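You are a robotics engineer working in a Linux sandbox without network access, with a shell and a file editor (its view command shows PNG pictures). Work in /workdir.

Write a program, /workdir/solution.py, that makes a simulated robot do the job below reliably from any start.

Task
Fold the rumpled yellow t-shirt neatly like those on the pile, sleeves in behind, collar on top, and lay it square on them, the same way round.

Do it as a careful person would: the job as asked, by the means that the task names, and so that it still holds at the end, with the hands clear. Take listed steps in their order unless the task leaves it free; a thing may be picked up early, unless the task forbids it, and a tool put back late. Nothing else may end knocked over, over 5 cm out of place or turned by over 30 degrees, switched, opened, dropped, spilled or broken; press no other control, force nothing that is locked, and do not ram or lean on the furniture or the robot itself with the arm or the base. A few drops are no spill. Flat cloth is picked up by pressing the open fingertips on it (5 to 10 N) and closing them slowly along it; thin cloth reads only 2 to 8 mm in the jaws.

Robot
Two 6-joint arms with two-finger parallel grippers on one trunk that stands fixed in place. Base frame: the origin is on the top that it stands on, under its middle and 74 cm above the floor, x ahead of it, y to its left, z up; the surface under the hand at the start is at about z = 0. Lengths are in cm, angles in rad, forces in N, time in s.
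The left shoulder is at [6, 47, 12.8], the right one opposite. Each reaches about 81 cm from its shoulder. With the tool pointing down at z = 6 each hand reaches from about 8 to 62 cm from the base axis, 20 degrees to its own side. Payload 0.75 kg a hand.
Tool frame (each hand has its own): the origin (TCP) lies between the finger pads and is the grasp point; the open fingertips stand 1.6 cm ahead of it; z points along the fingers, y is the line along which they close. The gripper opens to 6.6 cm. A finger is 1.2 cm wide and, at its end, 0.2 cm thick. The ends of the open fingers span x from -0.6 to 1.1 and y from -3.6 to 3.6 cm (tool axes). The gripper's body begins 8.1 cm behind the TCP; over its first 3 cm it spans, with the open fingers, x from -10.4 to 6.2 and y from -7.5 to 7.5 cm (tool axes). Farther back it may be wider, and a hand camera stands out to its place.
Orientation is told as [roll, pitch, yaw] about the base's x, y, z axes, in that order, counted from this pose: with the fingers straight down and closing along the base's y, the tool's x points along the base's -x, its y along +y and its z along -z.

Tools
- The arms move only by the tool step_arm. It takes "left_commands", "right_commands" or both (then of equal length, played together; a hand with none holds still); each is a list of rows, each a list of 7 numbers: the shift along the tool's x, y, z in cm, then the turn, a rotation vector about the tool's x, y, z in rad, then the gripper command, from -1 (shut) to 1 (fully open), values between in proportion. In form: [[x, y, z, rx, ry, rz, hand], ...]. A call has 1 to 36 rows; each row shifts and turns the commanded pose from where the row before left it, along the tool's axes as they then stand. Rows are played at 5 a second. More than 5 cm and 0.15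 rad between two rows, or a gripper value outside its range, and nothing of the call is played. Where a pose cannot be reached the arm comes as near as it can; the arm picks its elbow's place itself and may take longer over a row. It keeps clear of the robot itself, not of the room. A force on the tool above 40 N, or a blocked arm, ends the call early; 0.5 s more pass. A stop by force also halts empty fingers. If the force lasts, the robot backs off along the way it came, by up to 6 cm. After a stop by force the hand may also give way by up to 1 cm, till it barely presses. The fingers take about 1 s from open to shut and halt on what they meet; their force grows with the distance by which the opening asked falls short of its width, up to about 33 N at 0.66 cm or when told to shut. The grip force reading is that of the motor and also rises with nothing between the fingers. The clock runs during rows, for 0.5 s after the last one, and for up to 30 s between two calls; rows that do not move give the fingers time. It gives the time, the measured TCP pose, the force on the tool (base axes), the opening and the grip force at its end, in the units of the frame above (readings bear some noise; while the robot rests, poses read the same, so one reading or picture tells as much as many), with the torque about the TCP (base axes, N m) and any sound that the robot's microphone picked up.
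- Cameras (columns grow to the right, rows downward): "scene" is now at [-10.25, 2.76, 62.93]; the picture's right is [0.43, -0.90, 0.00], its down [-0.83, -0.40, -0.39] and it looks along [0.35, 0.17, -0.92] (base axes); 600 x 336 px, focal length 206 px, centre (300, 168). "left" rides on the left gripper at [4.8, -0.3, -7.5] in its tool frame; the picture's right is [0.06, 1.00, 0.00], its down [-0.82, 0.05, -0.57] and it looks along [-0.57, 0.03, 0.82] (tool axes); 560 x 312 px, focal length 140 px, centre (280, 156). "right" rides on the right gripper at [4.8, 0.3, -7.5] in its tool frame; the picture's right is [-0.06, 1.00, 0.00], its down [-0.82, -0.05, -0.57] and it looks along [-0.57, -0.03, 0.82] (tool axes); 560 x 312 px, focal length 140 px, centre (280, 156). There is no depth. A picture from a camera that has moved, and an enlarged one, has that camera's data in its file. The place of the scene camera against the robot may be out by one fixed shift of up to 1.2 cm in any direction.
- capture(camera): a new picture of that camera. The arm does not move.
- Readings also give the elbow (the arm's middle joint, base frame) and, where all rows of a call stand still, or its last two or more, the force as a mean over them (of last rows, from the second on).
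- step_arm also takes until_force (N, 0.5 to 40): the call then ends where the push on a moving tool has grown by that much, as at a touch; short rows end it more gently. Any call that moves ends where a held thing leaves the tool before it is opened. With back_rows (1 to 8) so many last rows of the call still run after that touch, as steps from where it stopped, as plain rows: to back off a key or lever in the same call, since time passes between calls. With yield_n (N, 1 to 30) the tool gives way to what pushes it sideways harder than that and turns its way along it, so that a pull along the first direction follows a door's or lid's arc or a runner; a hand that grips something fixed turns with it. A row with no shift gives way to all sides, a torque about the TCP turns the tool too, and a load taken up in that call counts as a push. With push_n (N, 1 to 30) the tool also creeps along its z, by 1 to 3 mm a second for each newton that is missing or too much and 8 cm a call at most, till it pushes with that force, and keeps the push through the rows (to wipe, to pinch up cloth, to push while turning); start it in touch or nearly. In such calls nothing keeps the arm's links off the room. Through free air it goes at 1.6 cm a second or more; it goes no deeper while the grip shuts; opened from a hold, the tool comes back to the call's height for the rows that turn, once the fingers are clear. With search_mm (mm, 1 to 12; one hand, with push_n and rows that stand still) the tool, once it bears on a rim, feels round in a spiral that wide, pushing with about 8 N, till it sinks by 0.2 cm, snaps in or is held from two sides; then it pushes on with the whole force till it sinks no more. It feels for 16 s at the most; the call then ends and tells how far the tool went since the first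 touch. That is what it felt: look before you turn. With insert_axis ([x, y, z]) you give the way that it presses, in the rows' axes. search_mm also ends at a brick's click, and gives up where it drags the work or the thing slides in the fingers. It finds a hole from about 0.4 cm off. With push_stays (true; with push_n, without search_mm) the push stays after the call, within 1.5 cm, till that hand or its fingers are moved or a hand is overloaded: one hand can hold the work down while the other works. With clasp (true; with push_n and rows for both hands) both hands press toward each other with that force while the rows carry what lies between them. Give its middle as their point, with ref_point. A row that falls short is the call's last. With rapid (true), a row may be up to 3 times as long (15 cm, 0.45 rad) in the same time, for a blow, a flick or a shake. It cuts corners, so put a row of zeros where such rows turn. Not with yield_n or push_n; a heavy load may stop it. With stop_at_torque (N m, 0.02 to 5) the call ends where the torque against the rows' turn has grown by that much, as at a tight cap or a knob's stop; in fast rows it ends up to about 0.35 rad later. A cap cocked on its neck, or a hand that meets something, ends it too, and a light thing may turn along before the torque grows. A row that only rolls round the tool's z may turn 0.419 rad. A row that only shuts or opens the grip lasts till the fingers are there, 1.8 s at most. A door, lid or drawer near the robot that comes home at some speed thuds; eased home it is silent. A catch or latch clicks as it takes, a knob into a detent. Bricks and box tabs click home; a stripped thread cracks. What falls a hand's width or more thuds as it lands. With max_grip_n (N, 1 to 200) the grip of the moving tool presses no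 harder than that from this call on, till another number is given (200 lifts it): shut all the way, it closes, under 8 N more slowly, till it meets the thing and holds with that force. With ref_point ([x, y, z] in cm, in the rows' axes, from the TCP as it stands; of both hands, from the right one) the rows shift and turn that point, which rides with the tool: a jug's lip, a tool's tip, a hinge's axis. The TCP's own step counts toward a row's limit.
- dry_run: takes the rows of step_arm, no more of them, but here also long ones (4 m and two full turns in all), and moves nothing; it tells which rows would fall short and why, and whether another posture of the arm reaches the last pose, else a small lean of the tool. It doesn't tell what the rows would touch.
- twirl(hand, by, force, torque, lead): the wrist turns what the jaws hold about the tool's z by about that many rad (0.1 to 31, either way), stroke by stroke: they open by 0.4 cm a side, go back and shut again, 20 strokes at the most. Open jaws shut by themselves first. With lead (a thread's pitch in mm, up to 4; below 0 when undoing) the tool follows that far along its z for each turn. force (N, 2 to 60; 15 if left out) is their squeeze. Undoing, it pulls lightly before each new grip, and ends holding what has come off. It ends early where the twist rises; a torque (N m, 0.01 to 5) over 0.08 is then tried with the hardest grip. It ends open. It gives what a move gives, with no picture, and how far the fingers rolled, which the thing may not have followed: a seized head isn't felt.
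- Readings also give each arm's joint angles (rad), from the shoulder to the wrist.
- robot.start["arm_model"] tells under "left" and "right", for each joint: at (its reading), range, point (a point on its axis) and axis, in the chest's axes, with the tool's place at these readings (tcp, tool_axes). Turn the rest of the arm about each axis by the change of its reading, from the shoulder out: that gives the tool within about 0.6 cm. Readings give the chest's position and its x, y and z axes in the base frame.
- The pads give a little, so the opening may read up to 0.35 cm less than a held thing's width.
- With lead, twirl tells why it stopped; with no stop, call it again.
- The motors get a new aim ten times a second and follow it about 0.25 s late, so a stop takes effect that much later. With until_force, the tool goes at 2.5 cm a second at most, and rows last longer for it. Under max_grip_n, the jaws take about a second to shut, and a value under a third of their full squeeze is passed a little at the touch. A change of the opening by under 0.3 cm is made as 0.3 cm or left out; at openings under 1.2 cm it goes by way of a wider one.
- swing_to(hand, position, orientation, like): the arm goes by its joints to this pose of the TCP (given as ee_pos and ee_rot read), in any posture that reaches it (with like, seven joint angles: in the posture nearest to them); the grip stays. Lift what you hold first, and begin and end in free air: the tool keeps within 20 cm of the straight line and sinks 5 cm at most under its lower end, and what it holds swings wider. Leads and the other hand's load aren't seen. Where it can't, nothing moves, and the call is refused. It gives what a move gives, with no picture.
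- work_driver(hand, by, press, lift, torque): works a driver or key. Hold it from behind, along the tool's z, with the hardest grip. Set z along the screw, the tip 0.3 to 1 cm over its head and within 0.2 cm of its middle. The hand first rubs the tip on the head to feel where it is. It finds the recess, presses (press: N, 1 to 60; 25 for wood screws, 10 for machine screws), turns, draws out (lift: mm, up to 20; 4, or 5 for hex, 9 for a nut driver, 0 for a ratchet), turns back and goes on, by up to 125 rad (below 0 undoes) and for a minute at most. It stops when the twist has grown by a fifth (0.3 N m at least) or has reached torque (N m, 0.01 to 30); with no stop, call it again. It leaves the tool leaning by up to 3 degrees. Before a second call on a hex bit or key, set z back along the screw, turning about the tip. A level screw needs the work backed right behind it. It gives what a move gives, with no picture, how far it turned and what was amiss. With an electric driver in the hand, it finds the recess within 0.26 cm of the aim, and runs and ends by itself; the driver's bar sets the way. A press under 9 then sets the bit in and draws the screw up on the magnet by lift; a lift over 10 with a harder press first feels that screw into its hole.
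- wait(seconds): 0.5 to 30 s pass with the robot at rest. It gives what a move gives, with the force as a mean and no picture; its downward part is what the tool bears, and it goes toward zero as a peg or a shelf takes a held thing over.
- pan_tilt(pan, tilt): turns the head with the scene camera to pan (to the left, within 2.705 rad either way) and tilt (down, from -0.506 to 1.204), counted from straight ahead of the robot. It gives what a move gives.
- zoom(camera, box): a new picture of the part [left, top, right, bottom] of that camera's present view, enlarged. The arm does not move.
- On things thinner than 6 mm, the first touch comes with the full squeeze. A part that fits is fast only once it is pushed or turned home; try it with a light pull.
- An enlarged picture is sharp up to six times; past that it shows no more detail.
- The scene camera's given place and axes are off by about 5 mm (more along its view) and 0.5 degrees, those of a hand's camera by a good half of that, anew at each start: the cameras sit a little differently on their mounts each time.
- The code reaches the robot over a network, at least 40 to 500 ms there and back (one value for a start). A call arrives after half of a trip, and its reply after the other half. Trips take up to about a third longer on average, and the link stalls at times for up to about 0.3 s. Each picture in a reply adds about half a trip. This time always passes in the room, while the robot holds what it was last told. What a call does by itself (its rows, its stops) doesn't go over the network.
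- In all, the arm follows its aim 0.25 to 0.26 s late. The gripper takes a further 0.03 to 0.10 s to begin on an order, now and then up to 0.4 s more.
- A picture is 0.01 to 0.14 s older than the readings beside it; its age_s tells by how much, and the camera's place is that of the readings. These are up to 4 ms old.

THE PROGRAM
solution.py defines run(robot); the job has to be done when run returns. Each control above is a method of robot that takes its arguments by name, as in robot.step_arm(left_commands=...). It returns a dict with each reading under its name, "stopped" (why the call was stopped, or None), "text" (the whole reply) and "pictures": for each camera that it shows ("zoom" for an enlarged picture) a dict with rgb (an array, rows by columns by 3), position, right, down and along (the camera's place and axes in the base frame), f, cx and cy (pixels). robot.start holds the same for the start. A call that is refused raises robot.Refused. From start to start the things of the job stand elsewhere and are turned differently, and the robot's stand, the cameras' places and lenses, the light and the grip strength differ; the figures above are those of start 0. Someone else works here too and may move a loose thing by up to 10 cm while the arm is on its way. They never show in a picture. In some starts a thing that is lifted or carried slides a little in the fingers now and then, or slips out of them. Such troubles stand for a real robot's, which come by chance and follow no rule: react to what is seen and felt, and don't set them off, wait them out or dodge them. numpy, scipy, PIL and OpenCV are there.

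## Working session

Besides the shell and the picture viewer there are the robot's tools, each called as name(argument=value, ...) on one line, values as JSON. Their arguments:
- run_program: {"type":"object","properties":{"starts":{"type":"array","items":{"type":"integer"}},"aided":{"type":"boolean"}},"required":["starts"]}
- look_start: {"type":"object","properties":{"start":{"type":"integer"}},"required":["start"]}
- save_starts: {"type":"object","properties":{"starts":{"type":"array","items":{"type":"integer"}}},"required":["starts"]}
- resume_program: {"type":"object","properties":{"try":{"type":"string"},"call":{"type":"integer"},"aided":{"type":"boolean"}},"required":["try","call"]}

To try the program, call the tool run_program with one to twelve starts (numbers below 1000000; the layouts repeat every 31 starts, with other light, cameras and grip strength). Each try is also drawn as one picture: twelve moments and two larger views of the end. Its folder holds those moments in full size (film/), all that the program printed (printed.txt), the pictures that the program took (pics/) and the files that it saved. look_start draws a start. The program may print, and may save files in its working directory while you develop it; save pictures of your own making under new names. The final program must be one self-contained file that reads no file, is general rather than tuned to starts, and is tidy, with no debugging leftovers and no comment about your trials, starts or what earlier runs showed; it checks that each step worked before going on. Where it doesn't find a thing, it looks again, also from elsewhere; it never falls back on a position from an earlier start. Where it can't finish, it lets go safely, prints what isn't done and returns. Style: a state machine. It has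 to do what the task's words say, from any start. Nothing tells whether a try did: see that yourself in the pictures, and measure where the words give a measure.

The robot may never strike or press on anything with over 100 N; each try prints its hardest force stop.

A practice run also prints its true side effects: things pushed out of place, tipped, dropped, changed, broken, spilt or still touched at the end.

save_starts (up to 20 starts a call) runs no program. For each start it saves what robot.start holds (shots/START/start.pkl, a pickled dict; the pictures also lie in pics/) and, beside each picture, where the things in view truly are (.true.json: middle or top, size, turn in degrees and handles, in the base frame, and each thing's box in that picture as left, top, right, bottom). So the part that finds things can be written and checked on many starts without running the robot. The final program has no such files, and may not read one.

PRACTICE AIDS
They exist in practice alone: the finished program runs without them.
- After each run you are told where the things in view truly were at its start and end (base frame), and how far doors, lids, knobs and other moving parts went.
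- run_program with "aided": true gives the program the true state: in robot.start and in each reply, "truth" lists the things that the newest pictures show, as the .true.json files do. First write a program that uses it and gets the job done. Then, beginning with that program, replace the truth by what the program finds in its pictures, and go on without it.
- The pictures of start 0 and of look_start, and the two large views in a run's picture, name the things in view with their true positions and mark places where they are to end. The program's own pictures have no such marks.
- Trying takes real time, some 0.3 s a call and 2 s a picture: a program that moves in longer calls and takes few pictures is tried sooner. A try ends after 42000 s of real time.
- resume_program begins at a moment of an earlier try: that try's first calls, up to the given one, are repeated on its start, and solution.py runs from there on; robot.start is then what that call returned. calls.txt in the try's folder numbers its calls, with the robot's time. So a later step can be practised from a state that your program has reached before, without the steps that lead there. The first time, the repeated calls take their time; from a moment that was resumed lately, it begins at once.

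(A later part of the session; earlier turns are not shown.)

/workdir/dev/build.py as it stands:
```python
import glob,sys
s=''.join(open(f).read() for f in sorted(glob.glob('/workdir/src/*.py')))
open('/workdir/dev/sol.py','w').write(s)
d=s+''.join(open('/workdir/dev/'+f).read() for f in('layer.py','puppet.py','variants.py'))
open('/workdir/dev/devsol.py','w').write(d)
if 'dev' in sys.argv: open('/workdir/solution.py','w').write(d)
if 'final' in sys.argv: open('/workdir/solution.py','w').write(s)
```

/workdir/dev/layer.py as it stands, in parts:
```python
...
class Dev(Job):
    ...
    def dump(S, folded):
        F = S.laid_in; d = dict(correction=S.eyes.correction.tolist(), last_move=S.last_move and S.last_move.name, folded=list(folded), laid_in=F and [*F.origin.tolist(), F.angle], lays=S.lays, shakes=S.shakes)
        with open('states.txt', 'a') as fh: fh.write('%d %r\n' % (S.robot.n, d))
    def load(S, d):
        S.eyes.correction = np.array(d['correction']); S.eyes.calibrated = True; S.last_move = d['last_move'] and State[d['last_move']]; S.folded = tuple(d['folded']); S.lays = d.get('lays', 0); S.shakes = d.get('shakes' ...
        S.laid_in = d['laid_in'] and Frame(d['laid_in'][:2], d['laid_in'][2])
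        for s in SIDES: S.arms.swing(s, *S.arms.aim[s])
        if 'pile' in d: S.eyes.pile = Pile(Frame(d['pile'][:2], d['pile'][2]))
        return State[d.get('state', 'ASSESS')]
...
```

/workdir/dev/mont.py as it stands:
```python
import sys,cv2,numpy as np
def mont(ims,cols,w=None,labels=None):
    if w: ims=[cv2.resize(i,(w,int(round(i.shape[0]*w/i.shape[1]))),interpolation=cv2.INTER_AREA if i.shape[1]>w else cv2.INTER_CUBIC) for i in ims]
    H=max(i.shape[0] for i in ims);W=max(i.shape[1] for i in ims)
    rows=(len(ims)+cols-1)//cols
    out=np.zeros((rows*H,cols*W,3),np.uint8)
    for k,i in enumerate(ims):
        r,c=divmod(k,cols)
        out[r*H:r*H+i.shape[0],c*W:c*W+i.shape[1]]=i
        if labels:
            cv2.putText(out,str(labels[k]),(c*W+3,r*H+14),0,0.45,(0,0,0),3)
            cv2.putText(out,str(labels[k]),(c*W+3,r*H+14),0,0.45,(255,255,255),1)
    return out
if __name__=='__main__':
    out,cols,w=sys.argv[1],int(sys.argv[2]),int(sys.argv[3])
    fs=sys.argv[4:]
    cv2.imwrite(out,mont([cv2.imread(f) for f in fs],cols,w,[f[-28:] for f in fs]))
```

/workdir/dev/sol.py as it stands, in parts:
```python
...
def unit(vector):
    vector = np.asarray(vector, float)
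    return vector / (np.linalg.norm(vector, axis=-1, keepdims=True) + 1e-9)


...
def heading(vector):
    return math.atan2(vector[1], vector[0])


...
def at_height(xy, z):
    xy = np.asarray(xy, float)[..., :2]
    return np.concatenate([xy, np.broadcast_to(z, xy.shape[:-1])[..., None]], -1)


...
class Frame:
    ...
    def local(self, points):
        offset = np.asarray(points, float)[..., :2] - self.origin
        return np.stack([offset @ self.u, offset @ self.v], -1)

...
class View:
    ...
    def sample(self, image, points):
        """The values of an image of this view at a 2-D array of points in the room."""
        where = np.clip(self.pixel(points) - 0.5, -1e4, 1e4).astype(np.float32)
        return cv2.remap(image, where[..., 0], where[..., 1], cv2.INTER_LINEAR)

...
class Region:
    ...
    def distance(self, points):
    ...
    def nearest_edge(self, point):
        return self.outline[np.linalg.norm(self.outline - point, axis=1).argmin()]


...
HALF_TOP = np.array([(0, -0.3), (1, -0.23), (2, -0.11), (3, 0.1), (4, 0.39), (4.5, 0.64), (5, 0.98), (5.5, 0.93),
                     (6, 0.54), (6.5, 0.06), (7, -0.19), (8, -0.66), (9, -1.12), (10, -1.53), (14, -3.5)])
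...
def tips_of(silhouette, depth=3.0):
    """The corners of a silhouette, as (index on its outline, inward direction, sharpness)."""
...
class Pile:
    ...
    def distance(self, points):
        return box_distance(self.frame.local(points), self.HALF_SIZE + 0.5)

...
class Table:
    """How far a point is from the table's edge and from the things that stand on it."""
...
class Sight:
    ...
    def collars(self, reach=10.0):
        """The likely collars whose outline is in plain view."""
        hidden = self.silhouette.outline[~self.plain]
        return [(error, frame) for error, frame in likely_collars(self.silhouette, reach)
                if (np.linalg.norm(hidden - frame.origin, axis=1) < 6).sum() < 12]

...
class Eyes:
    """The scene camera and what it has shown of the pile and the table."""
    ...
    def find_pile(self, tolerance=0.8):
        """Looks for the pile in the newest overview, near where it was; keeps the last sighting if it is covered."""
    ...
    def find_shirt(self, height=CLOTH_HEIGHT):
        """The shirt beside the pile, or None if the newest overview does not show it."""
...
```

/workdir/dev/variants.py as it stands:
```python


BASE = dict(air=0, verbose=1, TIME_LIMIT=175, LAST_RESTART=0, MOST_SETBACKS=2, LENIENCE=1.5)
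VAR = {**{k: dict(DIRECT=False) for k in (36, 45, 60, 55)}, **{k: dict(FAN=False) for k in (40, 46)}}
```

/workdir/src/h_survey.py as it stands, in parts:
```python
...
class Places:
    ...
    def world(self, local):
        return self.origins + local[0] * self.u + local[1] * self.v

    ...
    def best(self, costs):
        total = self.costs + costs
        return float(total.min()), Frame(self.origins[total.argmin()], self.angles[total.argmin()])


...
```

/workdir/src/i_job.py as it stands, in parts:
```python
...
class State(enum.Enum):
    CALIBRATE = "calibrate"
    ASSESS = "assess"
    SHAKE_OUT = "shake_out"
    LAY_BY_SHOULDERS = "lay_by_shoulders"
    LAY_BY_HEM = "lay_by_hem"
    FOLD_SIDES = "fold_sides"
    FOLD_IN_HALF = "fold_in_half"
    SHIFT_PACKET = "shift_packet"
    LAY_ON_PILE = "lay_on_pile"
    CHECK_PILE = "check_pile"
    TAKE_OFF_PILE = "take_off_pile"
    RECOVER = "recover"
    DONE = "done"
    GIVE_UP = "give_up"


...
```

View /workdir/view/a.png

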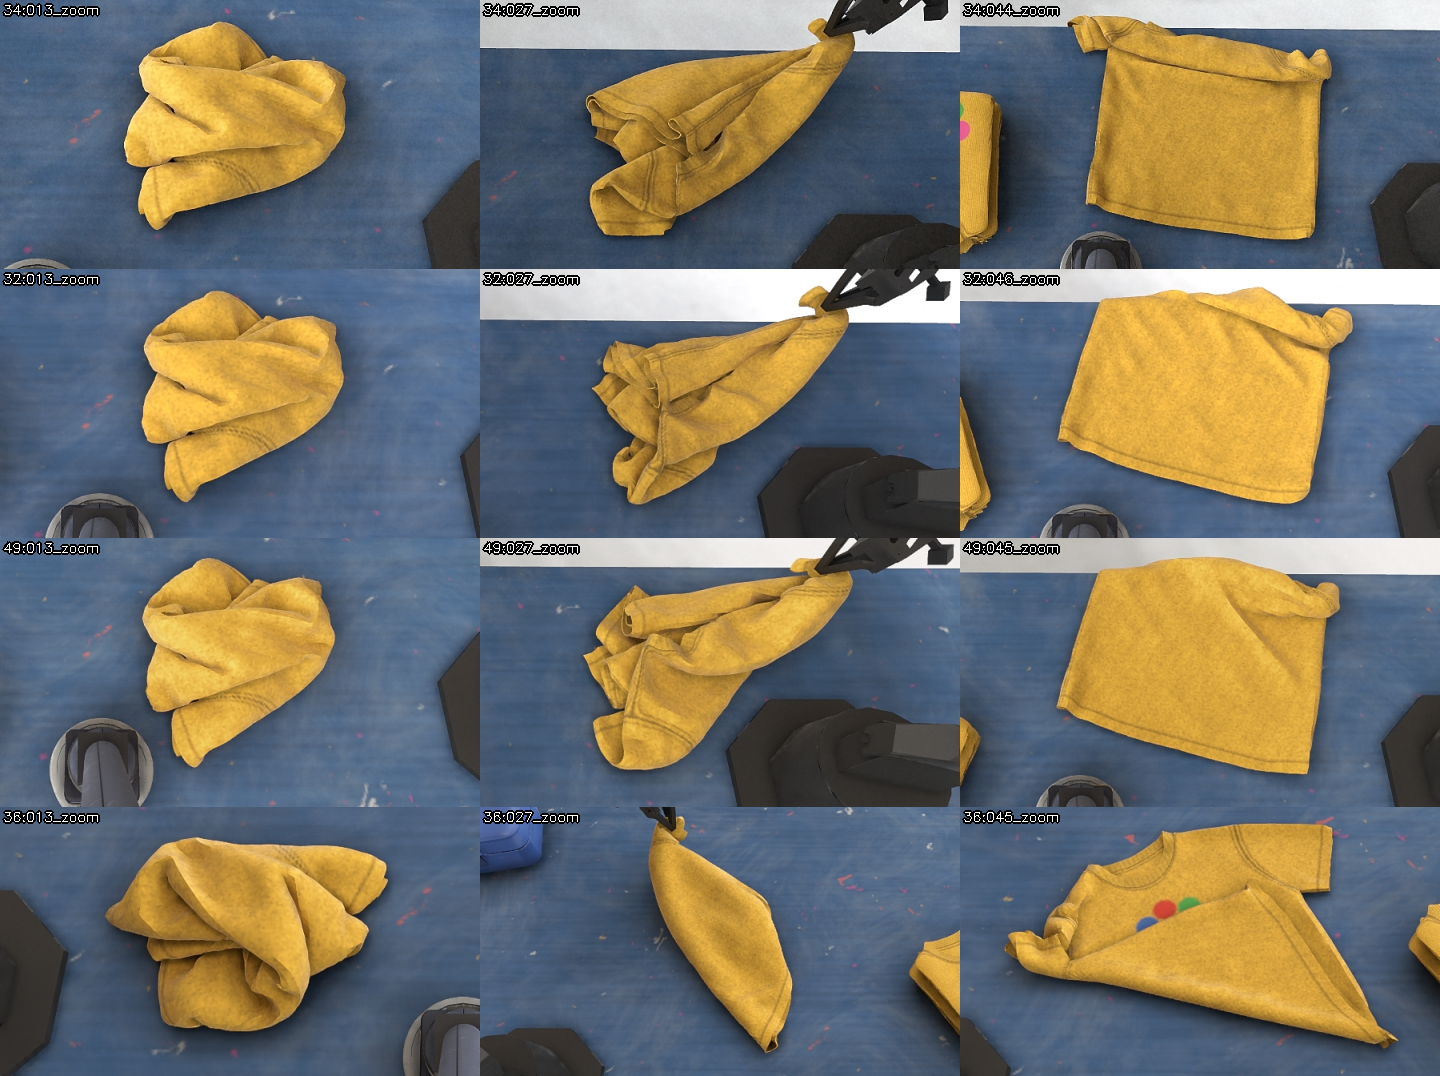

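```bash
cd /workdir; for r in 026_start34 027_start32 027_start49 030_start36; do echo == $r; grep -E "carry|TEXT|costs" runs/$r/log.txt | head -4 | cut -c1-250; done; ls runs/027_start49/film; python - <<'EOF'
import sys,glob,cv2,numpy as np
sys.path.insert(0,'dev')
from mont import mont
ims=[];lab=[]
for r in ('026_start34','027_start32','027_start49'):
    fs=sorted(glob.glob(f'runs/{r}/film/*.png'))[1:4]
    for f in fs:
        im=cv2.imread(f); ims.append(cv2.resize(im,(440,440*im.shape[0]//im.shape[1]),interpolation=cv2.INTER_AREA)); lab.append(r[-2:]+':'+f.split('/')[-1][:-4])
cv2.imwrite('view/a.png',mont(ims,3,None,lab))
EOF
```

```text
== 026_start34
     carry [18] 27s/447 r [ 9.6  5.1 52.2] lag[-0.2  0.4 -1.3] w0.46 q[ 1.2  0.   1.1  0.9  0.9 -0.7]
     carry [21] 32s/672 r [ 37.5 -42.7   6.5] lag[0.2 0.2 0.5] w0.46 q[ 0.  -0.1  2.2  0.2  1.  -1.1]
     carry [30] 47s/1350 r [ -1.4 -23.2  31.8] lag[-0.1 -0.1 -0.7] w0.44 q[ 1.9 -0.3  1.5 -0.   1.9  1.2] | l [ 8.6 13.4 31.8] lag[ 0.1 -0.4 -0.7] w0.27 q[ 1.6 -0.1  1.4 -0.1  1.7 -0.1]
     carry [32] 52s/1511 r [ 33.3 -32.4   1.4] lag[-0.1  0.1 -0.1] w0.44 q[ 0.5  0.1  2.2 -0.   0.9 -0.2] | l [43.   4.7  1.1] lag[-0.3  0.3 -0.4] w0.27 q[ 0.8  0.7  1.1  0.1  1.2 -0.9]
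== 027_start32
     carry [18] 25s/386 r [11.   4.5 52.1] lag[-0.1  0.2 -1.4] w0.68 q[ 1.2  0.   1.1  1.   0.9 -0.8]
     carry [21] 31s/602 r [ 32.2 -46.4   6.4] lag[0.1 0.1 0.4] w0.65 q[-0.1 -0.2  2.3  0.3  1.  -1.1]
     carry [32] 47s/1304 r [ -1.9 -18.   32. ] lag[ 0.1  0.3 -0.5] w0.65 q[ 1.8 -0.1  1.3 -0.   1.9  1.2] | l [11.2 14.3 31.7] lag[-0.4 -0.3 -0.8] w0.43 q[ 1.4 -0.3  1.6  0.1  1.5 -0.3]
     carry [34] 51s/1458 r [ 31.  -32.    1.8] lag[-0.2  0.1  0.3] w0.65 q[ 0.5  0.   2.3 -0.   0.9 -0.1] | l [44.3  1.   1. ] lag[-0.6  0.2 -0.5] w0.43 q[ 0.8  0.8  1.1  0.3  1.  -1. ]
== 027_start49
     carry [18] 30s/458 r [ 9.   2.6 52.4] lag[-0.1  0.2 -1.1] w0.62 q[ 1.5 -0.   1.   0.1  0.9 -0.6]
     carry [21] 37s/741 r [ 30.3 -48.3   6.4] lag[0.1 0.2 0.4] w0.48 q[-0.2 -0.3  2.4  0.3  1.  -1.2]
     carry [31] 55s/1505 r [ -1.8 -18.1  31.9] lag[ 0.1 -0.1 -0.6] w0.48 q[ 1.8 -0.1  1.3 -0.   1.9  1.2] | l [11.3 14.1 32. ] lag[-0.2 -0.3 -0.5] w0.26 q[ 1.4 -0.3  1.6  0.1  1.5 -0.3]
     carry [33] 60s/1722 r [ 31.3 -31.9   1.7] lag[-0.  -0.1  0.2] w0.48 q[ 0.5  0.   2.2 -0.   0.9 -0.1] | l [44.6  0.8  0.9] lag[-0.2  0.2 -0.6] w0.26 q[ 0.8  0.8  1.1  0.3  1.  -0.8]
== 030_start36
     carry [18] 25s/328 l [ 7.3 -3.8 52.1] lag[-0.1 -0.4 -1.4] w0.32 q[ 1.5 -0.   1.   0.   0.9  0.4]
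     carry [21] 30s/466 l [51.  30.   6.3] lag[-0.  -0.2  0.3] w0.32 q[ 0.3  0.4  1.5  0.2  1.1 -0.7]
     carry [31] 46s/951 l [60.  25.8 32. ] lag[-0.2 -0.4 -0.5] w0.28 q[ 0.4  0.3  1.1 -0.2  1.   0.4] | r [ 48.2 -16.5  32.2] lag[-0.3  0.3 -0.3] w0.36 q[ 0.6  0.2  1.1  0.2  1.3 -0.9]
     carry [33] 50s/1083 l [25.7 35.6  1.5] lag[0.3 0.  0. ] w0.28 q[ 0.6 -0.3  2.6 -0.2  0.6  0.6] | r [14.5 -7.6  1.6] lag[ 0.7 -0.1  0.1] w0.36 q[ 1.4  0.2  2.  -0.1  0.7 -0. ]
00_0s.png
01_18s.png
02_43s.png
03_66s.png
04_94s.png
05_112s.png
06_135s.png
07_165s.png
08_195s.png
09_205s.png
10_221s.png
11_226s.png
```

View /workdir/view/a.png

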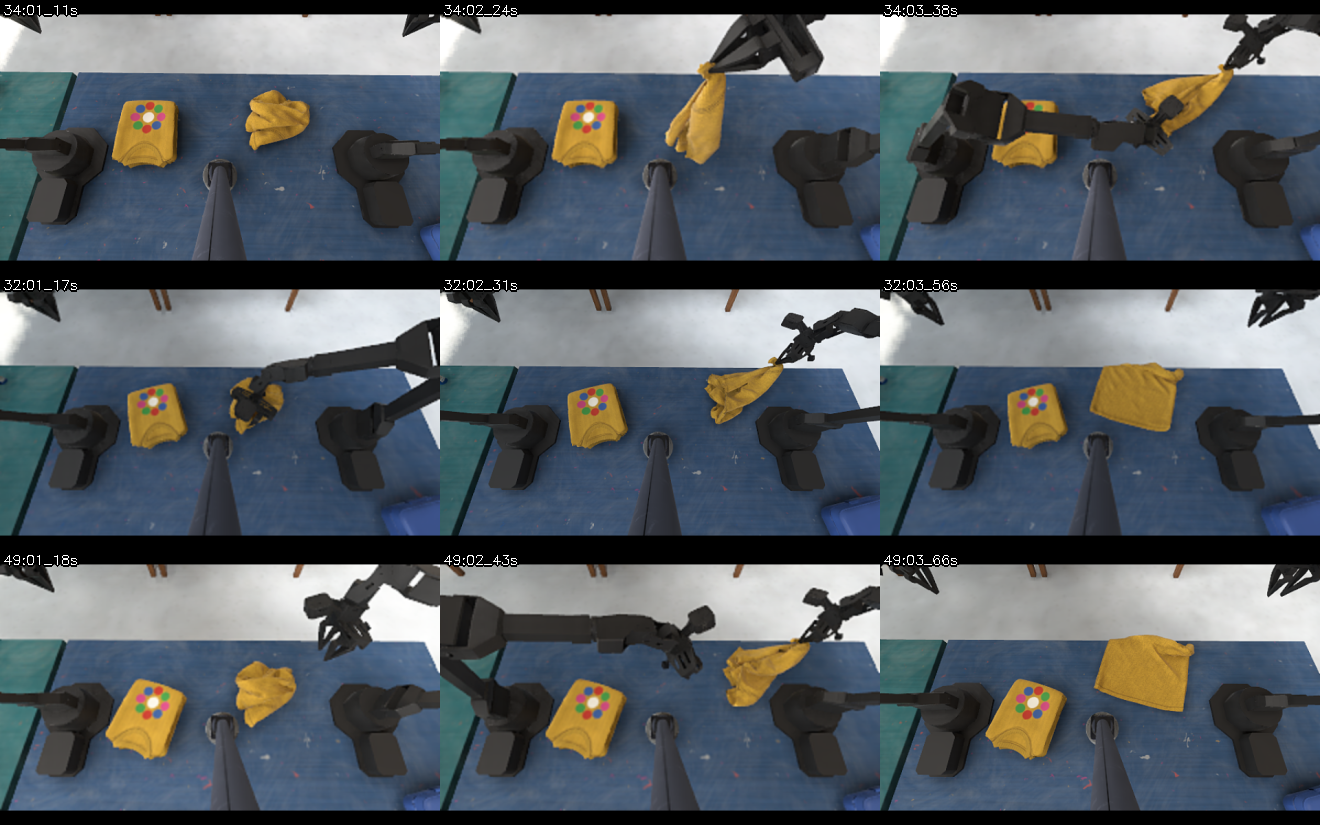

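```bash
cd /workdir; python dev/build.py; cat > dev/past.py <<'EOF'
import sys,glob,json,re,cv2,numpy as np; sys.path.insert(0,'/workdir/dev')
from sol import *
def pic(f):
    d=json.load(open(f[:-4]+'.json')); d['rgb']=cv2.imread(f)[...,::-1].copy(); return d
class Replay:
    def __init__(S,scene,zoom): S.s,S.z=scene,zoom
    def capture(S,camera): return dict(pictures=dict(scene=pic(S.s)))
    def zoom(S,camera,box): return dict(pictures=dict(zoom=pic(S.z)))
def looks(run):
    """yields (call, state dict or None, eyes, sight) for each scene+zoom pair"""
    st={int(l.split(' ',1)[0]):eval(l.split(' ',1)[1]) for l in open(run+'/states.txt')}
    fs=sorted(glob.glob(run+'/pics/*.png')); e=Eyes(None); e.correction=np.array(next(iter(st.values()))['correction']); keys=sorted(st); out=[]
    pairs=[(a,b) for a,b in zip(fs,fs[1:]) if a.endswith('scene.png') and b.endswith('zoom.png') and int(a.split('/')[-1][:3])>=11]
    for a,b in pairs:
        e.robot=Replay(a,b); e.capture()
        if e.pile is None: e.find_pile(); e.table=Table(e.overview)
        yield int(a.split('/')[-1][:3]),e,e.find_shirt()
EOF
cat > /tmp/t1.py <<'EOF'
import sys; sys.path.insert(0,'/workdir/dev')
from past import *
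for run in sorted(glob.glob('/workdir/runs/02[67]_start*')+glob.glob('/workdir/runs/030_start*')):
    n,e,s=next(looks(run)); sil=s.silhouette; radii=np.linalg.norm(sil.outline-sil.centre,axis=1); T=tips_of(sil)
    sc=[[np.roll(radii,w-t[0])[:2*w+1].mean() for w in (0,10,20)] for t in T]; o=np.argsort([-x[1] for x in sc])[:3]
    L=open(run+'/log.txt').read(); spans=[]
    for blk in L.split('SHAKE_OUT\n')[1:]:
        c=re.findall(r'carry .*? [lr] \[(.*?)\].*?\| [lr] \[(.*?)\]',blk.split(' look ')[0]); lk=re.search(r'look area (\d+) print (\d+) collar (\S+)',blk)
        if len(c)>1 and lk: a,b=(np.array(x.split(),float) for x in c[1]); spans.append('%.0f(a%s p%s c%s)'%(np.linalg.norm(a-b),*lk.groups()))
    print(run[-11:],' '.join('%4.0f°:%.1f/%.1f/%.1f'%(np.degrees(heading(sil.outline[T[k][0]]-sil.centre)),*sc[k]) for k in o[:2]),'|',*spans)
EOF
python /tmp/t1.py
```

```text
026_start12  -69°:14.1/13.6/13.0   86°:13.3/12.6/11.9 | 42(a924 p8 c0.14)
026_start33  -58°:14.2/13.8/13.1   99°:13.5/12.9/12.1 | 43(a975 p18 c0.11) 31(a787 p33 c0.11)
026_start34  144°:14.6/14.1/13.2  -69°:13.3/12.8/12.3 | 38(a1081 p0 c0.41) 43(a911 p0 c0.06)
026_start36  -67°:14.1/13.7/13.0   89°:13.3/12.7/12.0 | 42(a942 p13 c0.11)
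026_start39  -57°:14.1/13.6/13.0   97°:13.5/12.8/12.1 | 42(a908 p18 c0.38) 40(a557 p0 c0.39) 42(a905 p17 c0.14)
026_start40  -51°:14.2/13.7/13.1  105°:13.3/12.8/12.0 | 44(a997 p18 c0.12)
026_start45  -45°:14.0/13.6/13.0  109°:13.8/13.1/12.2 | 43(a873 p3 c0.10)
026_start52  -40°:13.9/13.5/12.7  115°:13.3/12.7/11.9 | 43(a1030 p55 c0.14)
026_start55  -42°:14.0/13.7/13.1  116°:13.7/13.0/12.2 | 46(a929 p6 c0.20)
026_start56  -40°:14.1/13.7/13.0  114°:13.7/13.0/12.2 | 44(a967 p14 c0.14)
026_start58  -39°:13.9/13.6/13.0  116°:13.8/13.0/12.2 | 43(a968 p23 c0.33)
026_start60  -56°:14.0/13.7/13.0   98°:13.6/12.9/12.1 | 43(a989 p37 c0.08)
027_start32  154°:14.4/13.8/13.0  -55°:12.9/12.6/12.0 | 36(a872 p0 c0.28) 44(a921 p0 c0.43) 26(a510 p0 c0.38) 38(a490 p0 c0.39)
027_start35  -44°:13.9/13.6/13.0  111°:13.7/13.0/12.2 | 44(a991 p18 c0.10) 44(a710 p0 c0.41) 38(a632 p8 c0.31) 43(a651 p0 c0.43)
027_start38  -37°:13.9/13.5/12.9  118°:13.6/12.8/12.0 | 44(a976 p34 c0.12)
027_start42  -50°:14.0/13.6/13.1  108°:13.8/13.1/12.2 | 44(a1172 p0 c0.37) 40(a797 p0 c0.41)
027_start46  -39°:14.1/13.7/13.0  117°:13.9/13.2/12.3 | 44(a984 p18 c0.11) 47(a868 p18 c0.39)
027_start47  -58°:14.0/13.6/13.0   98°:13.7/13.0/12.2 | 44(a933 p14 c0.13)
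027_start49  159°:14.4/13.7/12.9  -53°:13.3/12.7/12.1 | 35(a860 p0 c0.42)
027_start50  -60°:14.2/13.6/12.9   95°:13.1/12.6/11.9 | 43(a945 p16 c0.11) 42(a920 p54 c0.28) 40(a765 p0 c0.35)
027_start57  -46°:14.0/13.7/13.0  109°:13.7/13.0/12.2 | 44(a954 p18 c0.07) 45(a813 p10 c0.45) 44(a799 p0 c0.40)
027_start70  -56°:14.1/13.7/13.0   98°:13.4/12.8/12.0 | 43(a917 p18 c0.38) 44(a934 p35 c0.09) 45(a710 p0 c0.42)
027_start74  -69°:14.2/13.7/13.1   86°:13.3/12.6/11.9 | 42(a955 p18 c0.18) 39(a937 p0 c0.38)
027_start87  -40°:14.1/13.7/13.0  114°:13.8/13.1/12.3 | 43(a985 p19 c0.10) 42(a1009 p0 c0.24)
030_start12  -69°:14.1/13.7/13.0   85°:13.3/12.6/12.0 | 42(a935 p14 c0.19)
030_start35  -45°:13.9/13.6/13.0  111°:13.8/13.0/12.2 | 42(a1010 p22 c0.12)
030_start36  -67°:14.1/13.7/13.0   89°:13.3/12.7/12.0 | 45(a928 p12 c0.15)
030_start40  -52°:14.1/13.7/13.1  103°:13.5/12.8/12.1 | 45(a986 p17 c0.12)
030_start45  -45°:14.0/13.6/13.0  109°:13.8/13.0/12.2 | 43(a874 p2 c0.09)
030_start46  -39°:14.0/13.7/13.0  118°:13.7/13.1/12.3 | 43(a983 p19 c0.09)
030_start50  -60°:14.1/13.7/13.0   93°:13.4/12.7/12.0 | 41(a930 p15 c0.12)
030_start55  -40°:14.0/13.7/13.1  116°:13.7/13.0/12.2 | 42(a965 p18 c0.11)
030_start56  -41°:14.1/13.7/13.0  114°:13.8/13.1/12.3 | 44(a973 p15 c0.10)
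030_start57  -45°:14.1/13.7/13.0  110°:13.6/12.9/12.1 | 44(a966 p19 c0.31)
030_start60  -56°:14.0/13.6/12.9   98°:13.6/12.9/12.1 | 43(a922 p10 c0.09)
030_start74  -69°:14.2/13.7/13.1   86°:13.3/12.6/12.0 | 41(a950 p18 c0.16)
```

```bash
cd /workdir; cat > /tmp/t2.py <<'EOF'
import sys,pickle; sys.path.insert(0,'/workdir/dev')
from past import *
from mont import mont
out=[]
for run in sorted(glob.glob('/workdir/runs/01[357]_start*')+glob.glob('/workdir/runs/02[67]_start*')+glob.glob('/workdir/runs/030_start*')):
    try:
        for n,e,s in looks(run):
            if s is None or s.silhouette.area<750: continue
            c=s.collars()
            if c and c[0][0]<0.3:
                F=c[0][1]; g=F.world(np.stack(np.meshgrid(np.arange(-9,9,1/8),np.arange(2,-10,-1/8)),-1)); out.append((run[-11:].replace('_start',':')+':%d'%n,len(s.print)/36,s.view.sample(s.view.rgb,at_height(g,.5)),s.view.f/np.linalg.norm(at_height(F.origin,0)-s.view.position)))
    except Exception as x: print(run,repr(x)[:60])
pickle.dump(out,open('/tmp/necks.pkl','wb')); print(len(out),sum(o[1]<2 for o in out))
sel=[o for o in out if o[1]<2][:24]+[o for o in out if o[1]>=2][::5][:16]
cv2.imwrite('/workdir/view/a.png',mont([cv2.resize(o[2][...,::-1],(180,120)) for o in sel],8,None,['%s p%.0f'%(o[0][-9:],o[1]) for o in sel]))
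EOF
python /tmp/t2.py
```

```text
/workdir/runs/013_start1 FileNotFoundError(2, 'No such file or directory')
/workdir/runs/013_start14 FileNotFoundError(2, 'No such file or directory')
/workdir/runs/013_start16 FileNotFoundError(2, 'No such file or directory')
/workdir/runs/013_start18 FileNotFoundError(2, 'No such file or directory')
/workdir/runs/013_start24 FileNotFoundError(2, 'No such file or directory')
/workdir/runs/013_start25 FileNotFoundError(2, 'No such file or directory')
/workdir/runs/013_start28 FileNotFoundError(2, 'No such file or directory')
/workdir/runs/013_start3 FileNotFoundError(2, 'No such file or directory')
/workdir/runs/013_start30 FileNotFoundError(2, 'No such file or directory')
/workdir/runs/013_start4 FileNotFoundError(2, 'No such file or directory')
/workdir/runs/013_start5 FileNotFoundError(2, 'No such file or directory')
/workdir/runs/013_start9 FileNotFoundError(2, 'No such file or directory')
/workdir/runs/015_start12 FileNotFoundError(2, 'No such file or directory')
/workdir/runs/015_start13 FileNotFoundError(2, 'No such file or directory')
/workdir/runs/015_start14 FileNotFoundError(2, 'No such file or directory')
/workdir/runs/015_start15 FileNotFoundError(2, 'No such file or directory')
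/workdir/runs/015_start19 FileNotFoundError(2, 'No such file or directory')
/workdir/runs/015_start21 FileNotFoundError(2, 'No such file or directory')
/workdir/runs/015_start24 FileNotFoundError(2, 'No such file or directory')
/workdir/runs/015_start25 FileNotFoundError(2, 'No such file or directory')
/workdir/runs/015_start30 FileNotFoundError(2, 'No such file or directory')
/workdir/runs/015_start4 FileNotFoundError(2, 'No such file or directory')
/workdir/runs/015_start5 FileNotFoundError(2, 'No such file or directory')
/workdir/runs/015_start9 FileNotFoundError(2, 'No such file or directory')
/workdir/runs/017_start12 FileNotFoundError(2, 'No such file or directory')
/workdir/runs/017_start13 FileNotFoundError(2, 'No such file or directory')
/workdir/runs/017_start14 FileNotFoundError(2, 'No such file or directory')
/workdir/runs/017_start2 FileNotFoundError(2, 'No such file or directory')
/workdir/runs/017_start21 FileNotFoundError(2, 'No such file or directory')
/workdir/runs/017_start24 FileNotFoundError(2, 'No such file or directory')
/workdir/runs/017_start25 FileNotFoundError(2, 'No such file or directory')
/workdir/runs/017_start27 FileNotFoundError(2, 'No such file or directory')
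/workdir/runs/017_start29 FileNotFoundError(2, 'No such file or directory')
/workdir/runs/017_start5 FileNotFoundError(2, 'No such file or directory')
/workdir/runs/017_start8 FileNotFoundError(2, 'No such file or directory')
/workdir/runs/017_start9 FileNotFoundError(2, 'No such file or directory')
80 4
```

View /workdir/view/a.png

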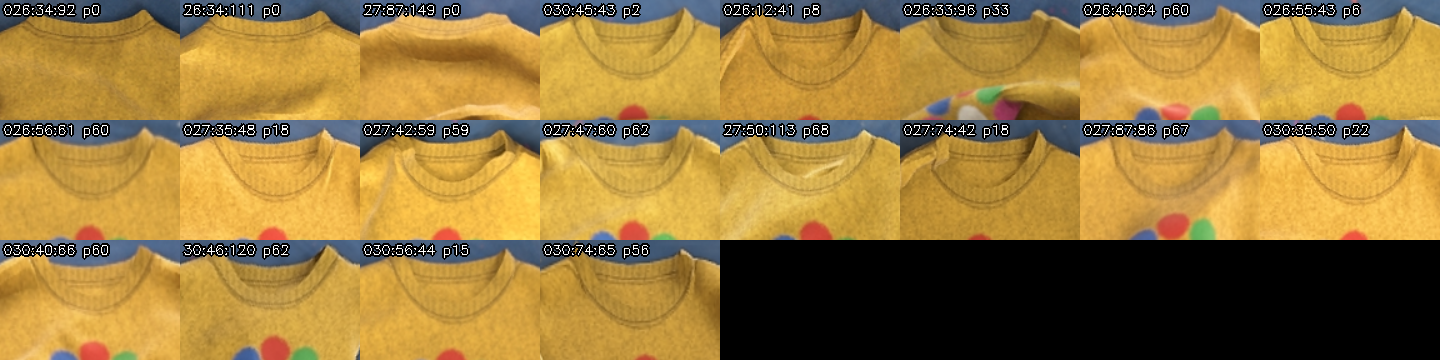

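```bash
cd /workdir; cat > /tmp/t3.py <<'EOF'
import pickle,cv2,numpy as np
out=pickle.load(open('/tmp/necks.pkl','rb')); R=[]
for name,p,im,pc in out:
    L=np.log(im[...,:2].astype(np.float32).sum(-1)+10); d=cv2.GaussianBlur(L,(0,0),3)-cv2.GaussianBlur(L,(0,0),1)
    u=np.linspace(-3.8,3.8,31); best=(-9,)
    for du in np.arange(-1.5,1.6,.25):
        for dv in np.arange(-7,-4,.125):
            for k in (.11,.14,.17):
                x=(u+du+9)*8; y=(2-(dv+k*u*u))*8; val=cv2.remap(d,x[None].astype(np.float32),y[None].astype(np.float32),cv2.INTER_LINEAR)[0]
                s=np.median(val)
                if s>best[0]: best=(s,du,dv,k)
    R.append((round(float(best[0]),4),name,round(p),*map(float,best[1:]),round(float(pc),1)))
R.sort(); print(*R[:12],sep='\n'); print(np.percentile([r[0] for r in R],[25,50,75]),np.percentile([r[4] for r in R[4:]],[5,50,95]),np.percentile([r[5] for r in R[4:]],[20,50,80]),np.percentile([r[3] for r in R[4:]],[5,50,95]))
EOF
python /tmp/t3.py
```

```text
(0.0087, '026:34:111', 0, 1.0, -4.25, 0.14, 8.2)
(0.0098, '027:70:108', 57, -1.25, -6.25, 0.14, 6.6)
(0.0113, '026:34:92', 0, 1.0, -4.375, 0.14, 9.5)
(0.0127, '027:87:102', 60, -0.75, -5.0, 0.11, 6.3)
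(0.0302, '030:40:85', 60, 1.25, -4.25, 0.17, 5.7)
(0.0307, '026:56:95', 64, -1.0, -4.625, 0.14, 6.3)
(0.032, '026:55:99', 66, 0.25, -4.125, 0.11, 5.9)
(0.0362, '027:87:86', 67, -0.5, -5.625, 0.11, 6.1)
(0.037, '026:55:118', 67, 0.75, -4.125, 0.11, 6.0)
(0.0375, '027:38:112', 66, 0.75, -5.375, 0.11, 6.1)
(0.0388, '027:87:149', 0, -1.0, -4.125, 0.11, 7.8)
(0.0394, '027:87:120', 66, -1.0, -5.25, 0.17, 6.0)
[0.04365 0.05195 0.0569 ] [-6.28125 -5.5     -4.21875] [0.11 0.11 0.11] [-1.      0.25    0.8125]
```

```bash
cd /workdir; cat > /tmp/t4.py <<'EOF'
import sys; sys.path.insert(0,'/workdir/dev')
from past import *
from mont import mont
ims=[];lab=[]
for r in ('026_start39','027_start35','027_start42','027_start46','027_start50','027_start57','027_start70','027_start74'):
    run='/workdir/runs/'+r; Ls=[(n,s) for n,e,s in looks(run)]
    ds=sorted(glob.glob(run+'/d[0-9]*_look_*.png')); k=0; tr=False; seq=[]
    for n,s in Ls:
        if s is None: continue
        if tr: seq.append(('trail',s)); tr=False; continue
        if k>=len(ds): break
        tag=ds[k].split('look_')[1][:-4]; k+=1; seq.append((tag,s)); tr=tag=='shake_out'
    idx=[i for i,(t,_) in enumerate(seq) if t=='shake_out' and i>0 and i+2<len(seq)][:2]
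    for i in idx:
        for t,s in seq[i:i+3]:
            c=s.silhouette.centre; g=c+np.stack(np.meshgrid(np.arange(30,-30,-.28),np.arange(30,-30,-.28),indexing='ij'),-1)
            ims.append(s.view.sample(s.view.rgb,at_height(g,.5))[...,::-1].copy()); lab.append(r[-2:]+' '+t)
cv2.imwrite('/workdir/view/a.png',mont(ims,6,None,lab)); print(len(ims))
EOF
python /tmp/t4.py
```

```text
36
```

View /workdir/view/a.png

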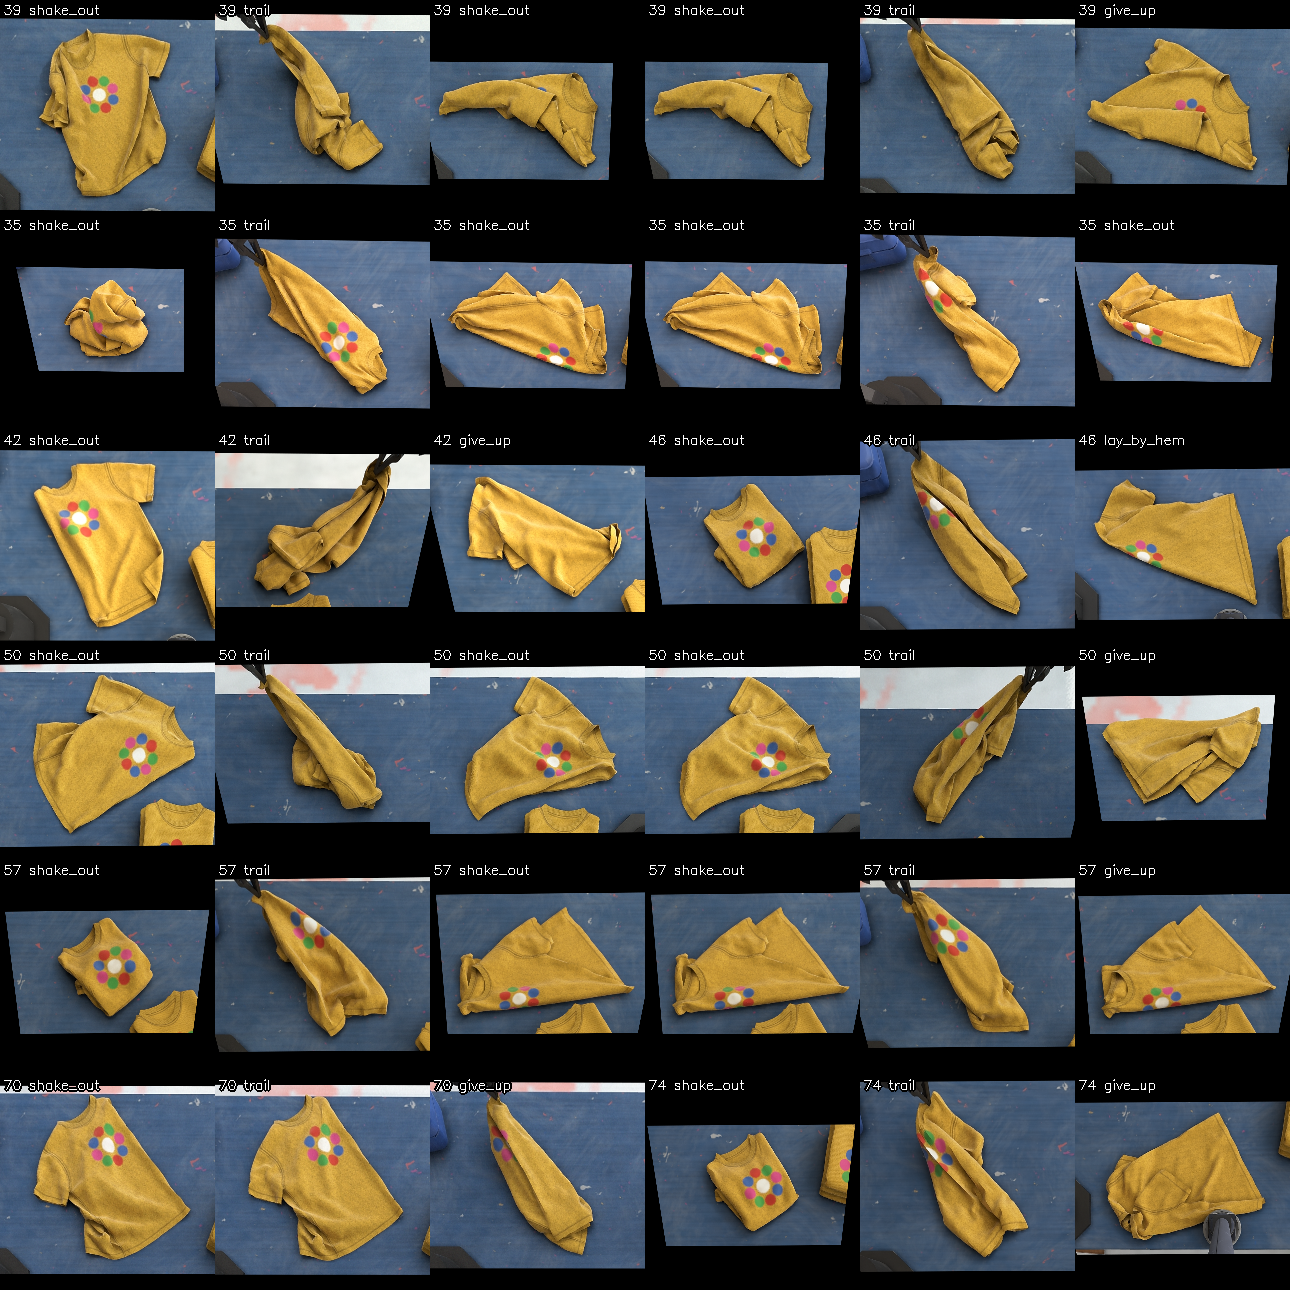

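```bash
cd /workdir; python - <<'EOF'
import sys,glob,cv2,numpy as np
sys.path.insert(0,'dev')
from mont import mont
ims=[];lab=[]
for r in ('026_start33','026_start39','026_start52','026_start58','027_start38','027_start42','027_start70','030_start57','030_start50','030_start12'):
    fs=sorted(glob.glob(f'runs/{r}/d[0-9]*_look_*.png'))[1:4]
    for f in fs:
        ims.append(cv2.resize(cv2.imread(f),(230,230),interpolation=cv2.INTER_AREA)); lab.append(r[-2:]+':'+f.split('look_')[-1][:-4])
cv2.imwrite('view/a.png',mont(ims,6,None,lab))
EOF
```

```text
(no output)
```

View /workdir/view/a.png

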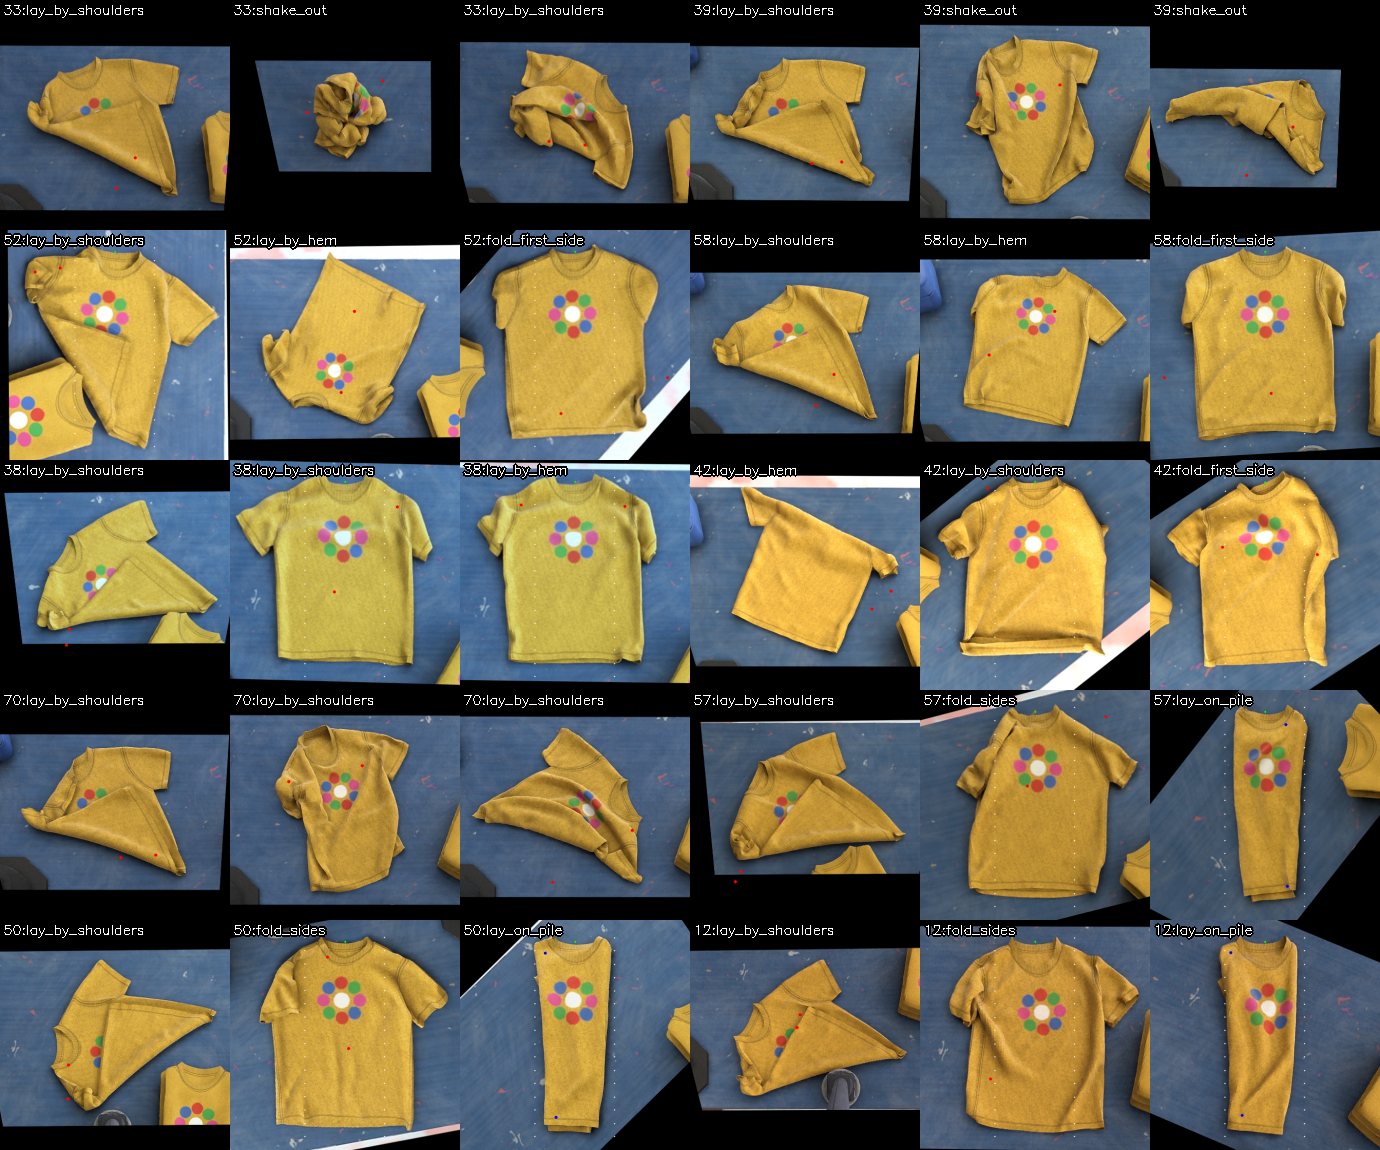

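```bash
cd /workdir; cat > /tmp/t5.py <<'EOF'
import sys,pickle; sys.path.insert(0,'/workdir/dev')
from past import *
from mont import mont
ims=[];lab=[];keep=[]
for run in sorted(glob.glob('/workdir/runs/02[67]_start*')+glob.glob('/workdir/runs/030_start*')):
    L=list((n,s) for (n,e,s),_ in zip(looks(run),range(4)))
    if len(L)<4 or run[-2:] in('34','32','49'): continue
    s=L[2][1]; c=s.collars()
    c=[x for x in c if x[0]<.42]
    if not c: continue
    F=c[0][1]; g=F.world(np.stack(np.meshgrid(np.arange(-23,4,1/6),np.arange(3,-18,-1/6)),-1)); im=s.view.sample(s.view.rgb,at_height(g,.5))[...,::-1].copy()
    px=lambda p:tuple(np.round([(p[0]+23)*6,(3-p[1])*6]).astype(int).tolist())
    for p in HALF_TOP: cv2.circle(im,px(p*(-1,1)),1,(255,255,255),-1)
    seam,inw=np.array([-12.5,-2.8]),unit([.45,-1]); edge=F.local(s.silhouette.nearest_edge(F.world(seam))); edge=seam if s.silhouette.distance(F.world(seam))<-2 else edge
    cv2.circle(im,px(edge+1.8*inw),3,(0,0,255),-1)
    log=open(run+'/log.txt').read(); w=re.findall(r'press l .*W(\d\.\d+)',log.split('LAY_BY_SHOULDERS\n')[1])[0] if 'LAY_BY_SHOULDERS\n' in log else '-'
    ims.append(im); lab.append('%s a%.0f W%s'%(run[-10:].replace('_start',':'),L[3][1].silhouette.area,w))
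cv2.imwrite('/workdir/view/a.png',mont(ims,8,None,lab)); print(len(ims))
EOF
python /tmp/t5.py
```

```text
33
```

View /workdir/view/a.png

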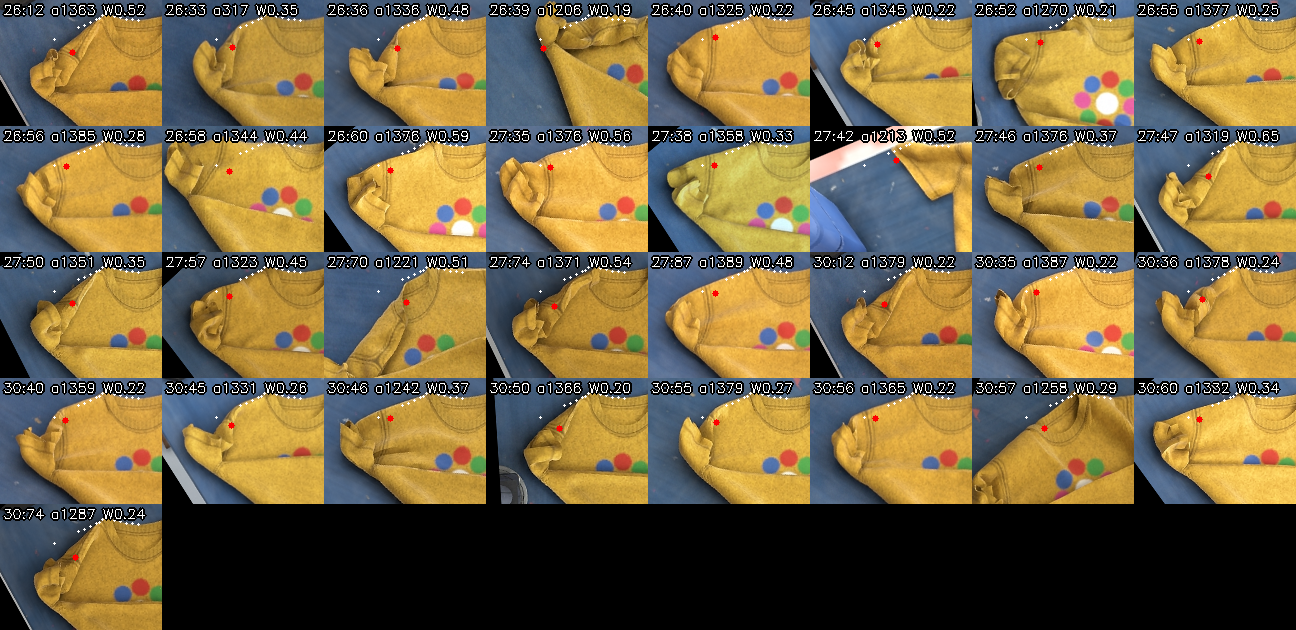

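```bash
cd /workdir; cat > /tmp/t6.py <<'EOF'
import pickle,cv2,numpy as np
out=pickle.load(open('/tmp/necks.pkl','rb')); M=[]
for name,p,im,pc in out:
    if p<2: continue
    L=np.log(im[...,:2].astype(np.float32).sum(-1)+10); d=np.clip(cv2.GaussianBlur(L,(0,0),3)-cv2.GaussianBlur(L,(0,0),1),-.05,.08); M.append((p,d))
A=np.median([d for p,d in M if p<45],0); B=np.median([d for p,d in M if p>45],0)
im=np.hstack([A,B]); im=cv2.resize(np.clip(128-im*2500,0,255).astype(np.uint8),None,fx=4,fy=4); cv2.imwrite('/workdir/view/a.png',im)
S=(A+A[:,::-1])/2
for u in (0,1,2,3,4,4.5,5,5.5):
    col=S[:,int((9+u)*8)]; pk=[k for k in range(1,len(col)-1) if col[k]>col[k-1] and col[k]>=col[k+1] and col[k]>.008]; print(u,[(round(2-k/8,2),round(float(col[k]),3)) for k in pk])
EOF
python /tmp/t6.py
```

```text
0 [(0.12, 0.08), (-1.75, 0.039), (-5.62, 0.019), (-6.25, 0.022), (-9.5, 0.034)]
1 [(0.12, 0.08), (-1.75, 0.044), (-2.12, 0.021), (-3.25, 0.014), (-5.62, 0.019), (-6.0, 0.015)]
2 [(0.25, 0.08), (-1.62, 0.029), (-2.12, 0.011), (-5.38, 0.008)]
3 [(0.5, 0.08), (-1.5, 0.028), (-3.0, 0.016), (-7.25, 0.009), (-9.5, 0.008)]
4 [(0.75, 0.08), (-1.25, 0.033), (-1.75, 0.021), (-4.5, 0.012), (-6.75, 0.01)]
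4.5 [(1.0, 0.08), (-0.88, 0.025), (-4.0, 0.013), (-8.38, 0.01)]
5 [(1.38, 0.063), (-0.12, 0.029), (-3.5, 0.024)]
5.5 [(1.38, 0.057), (-2.75, 0.029)]
```

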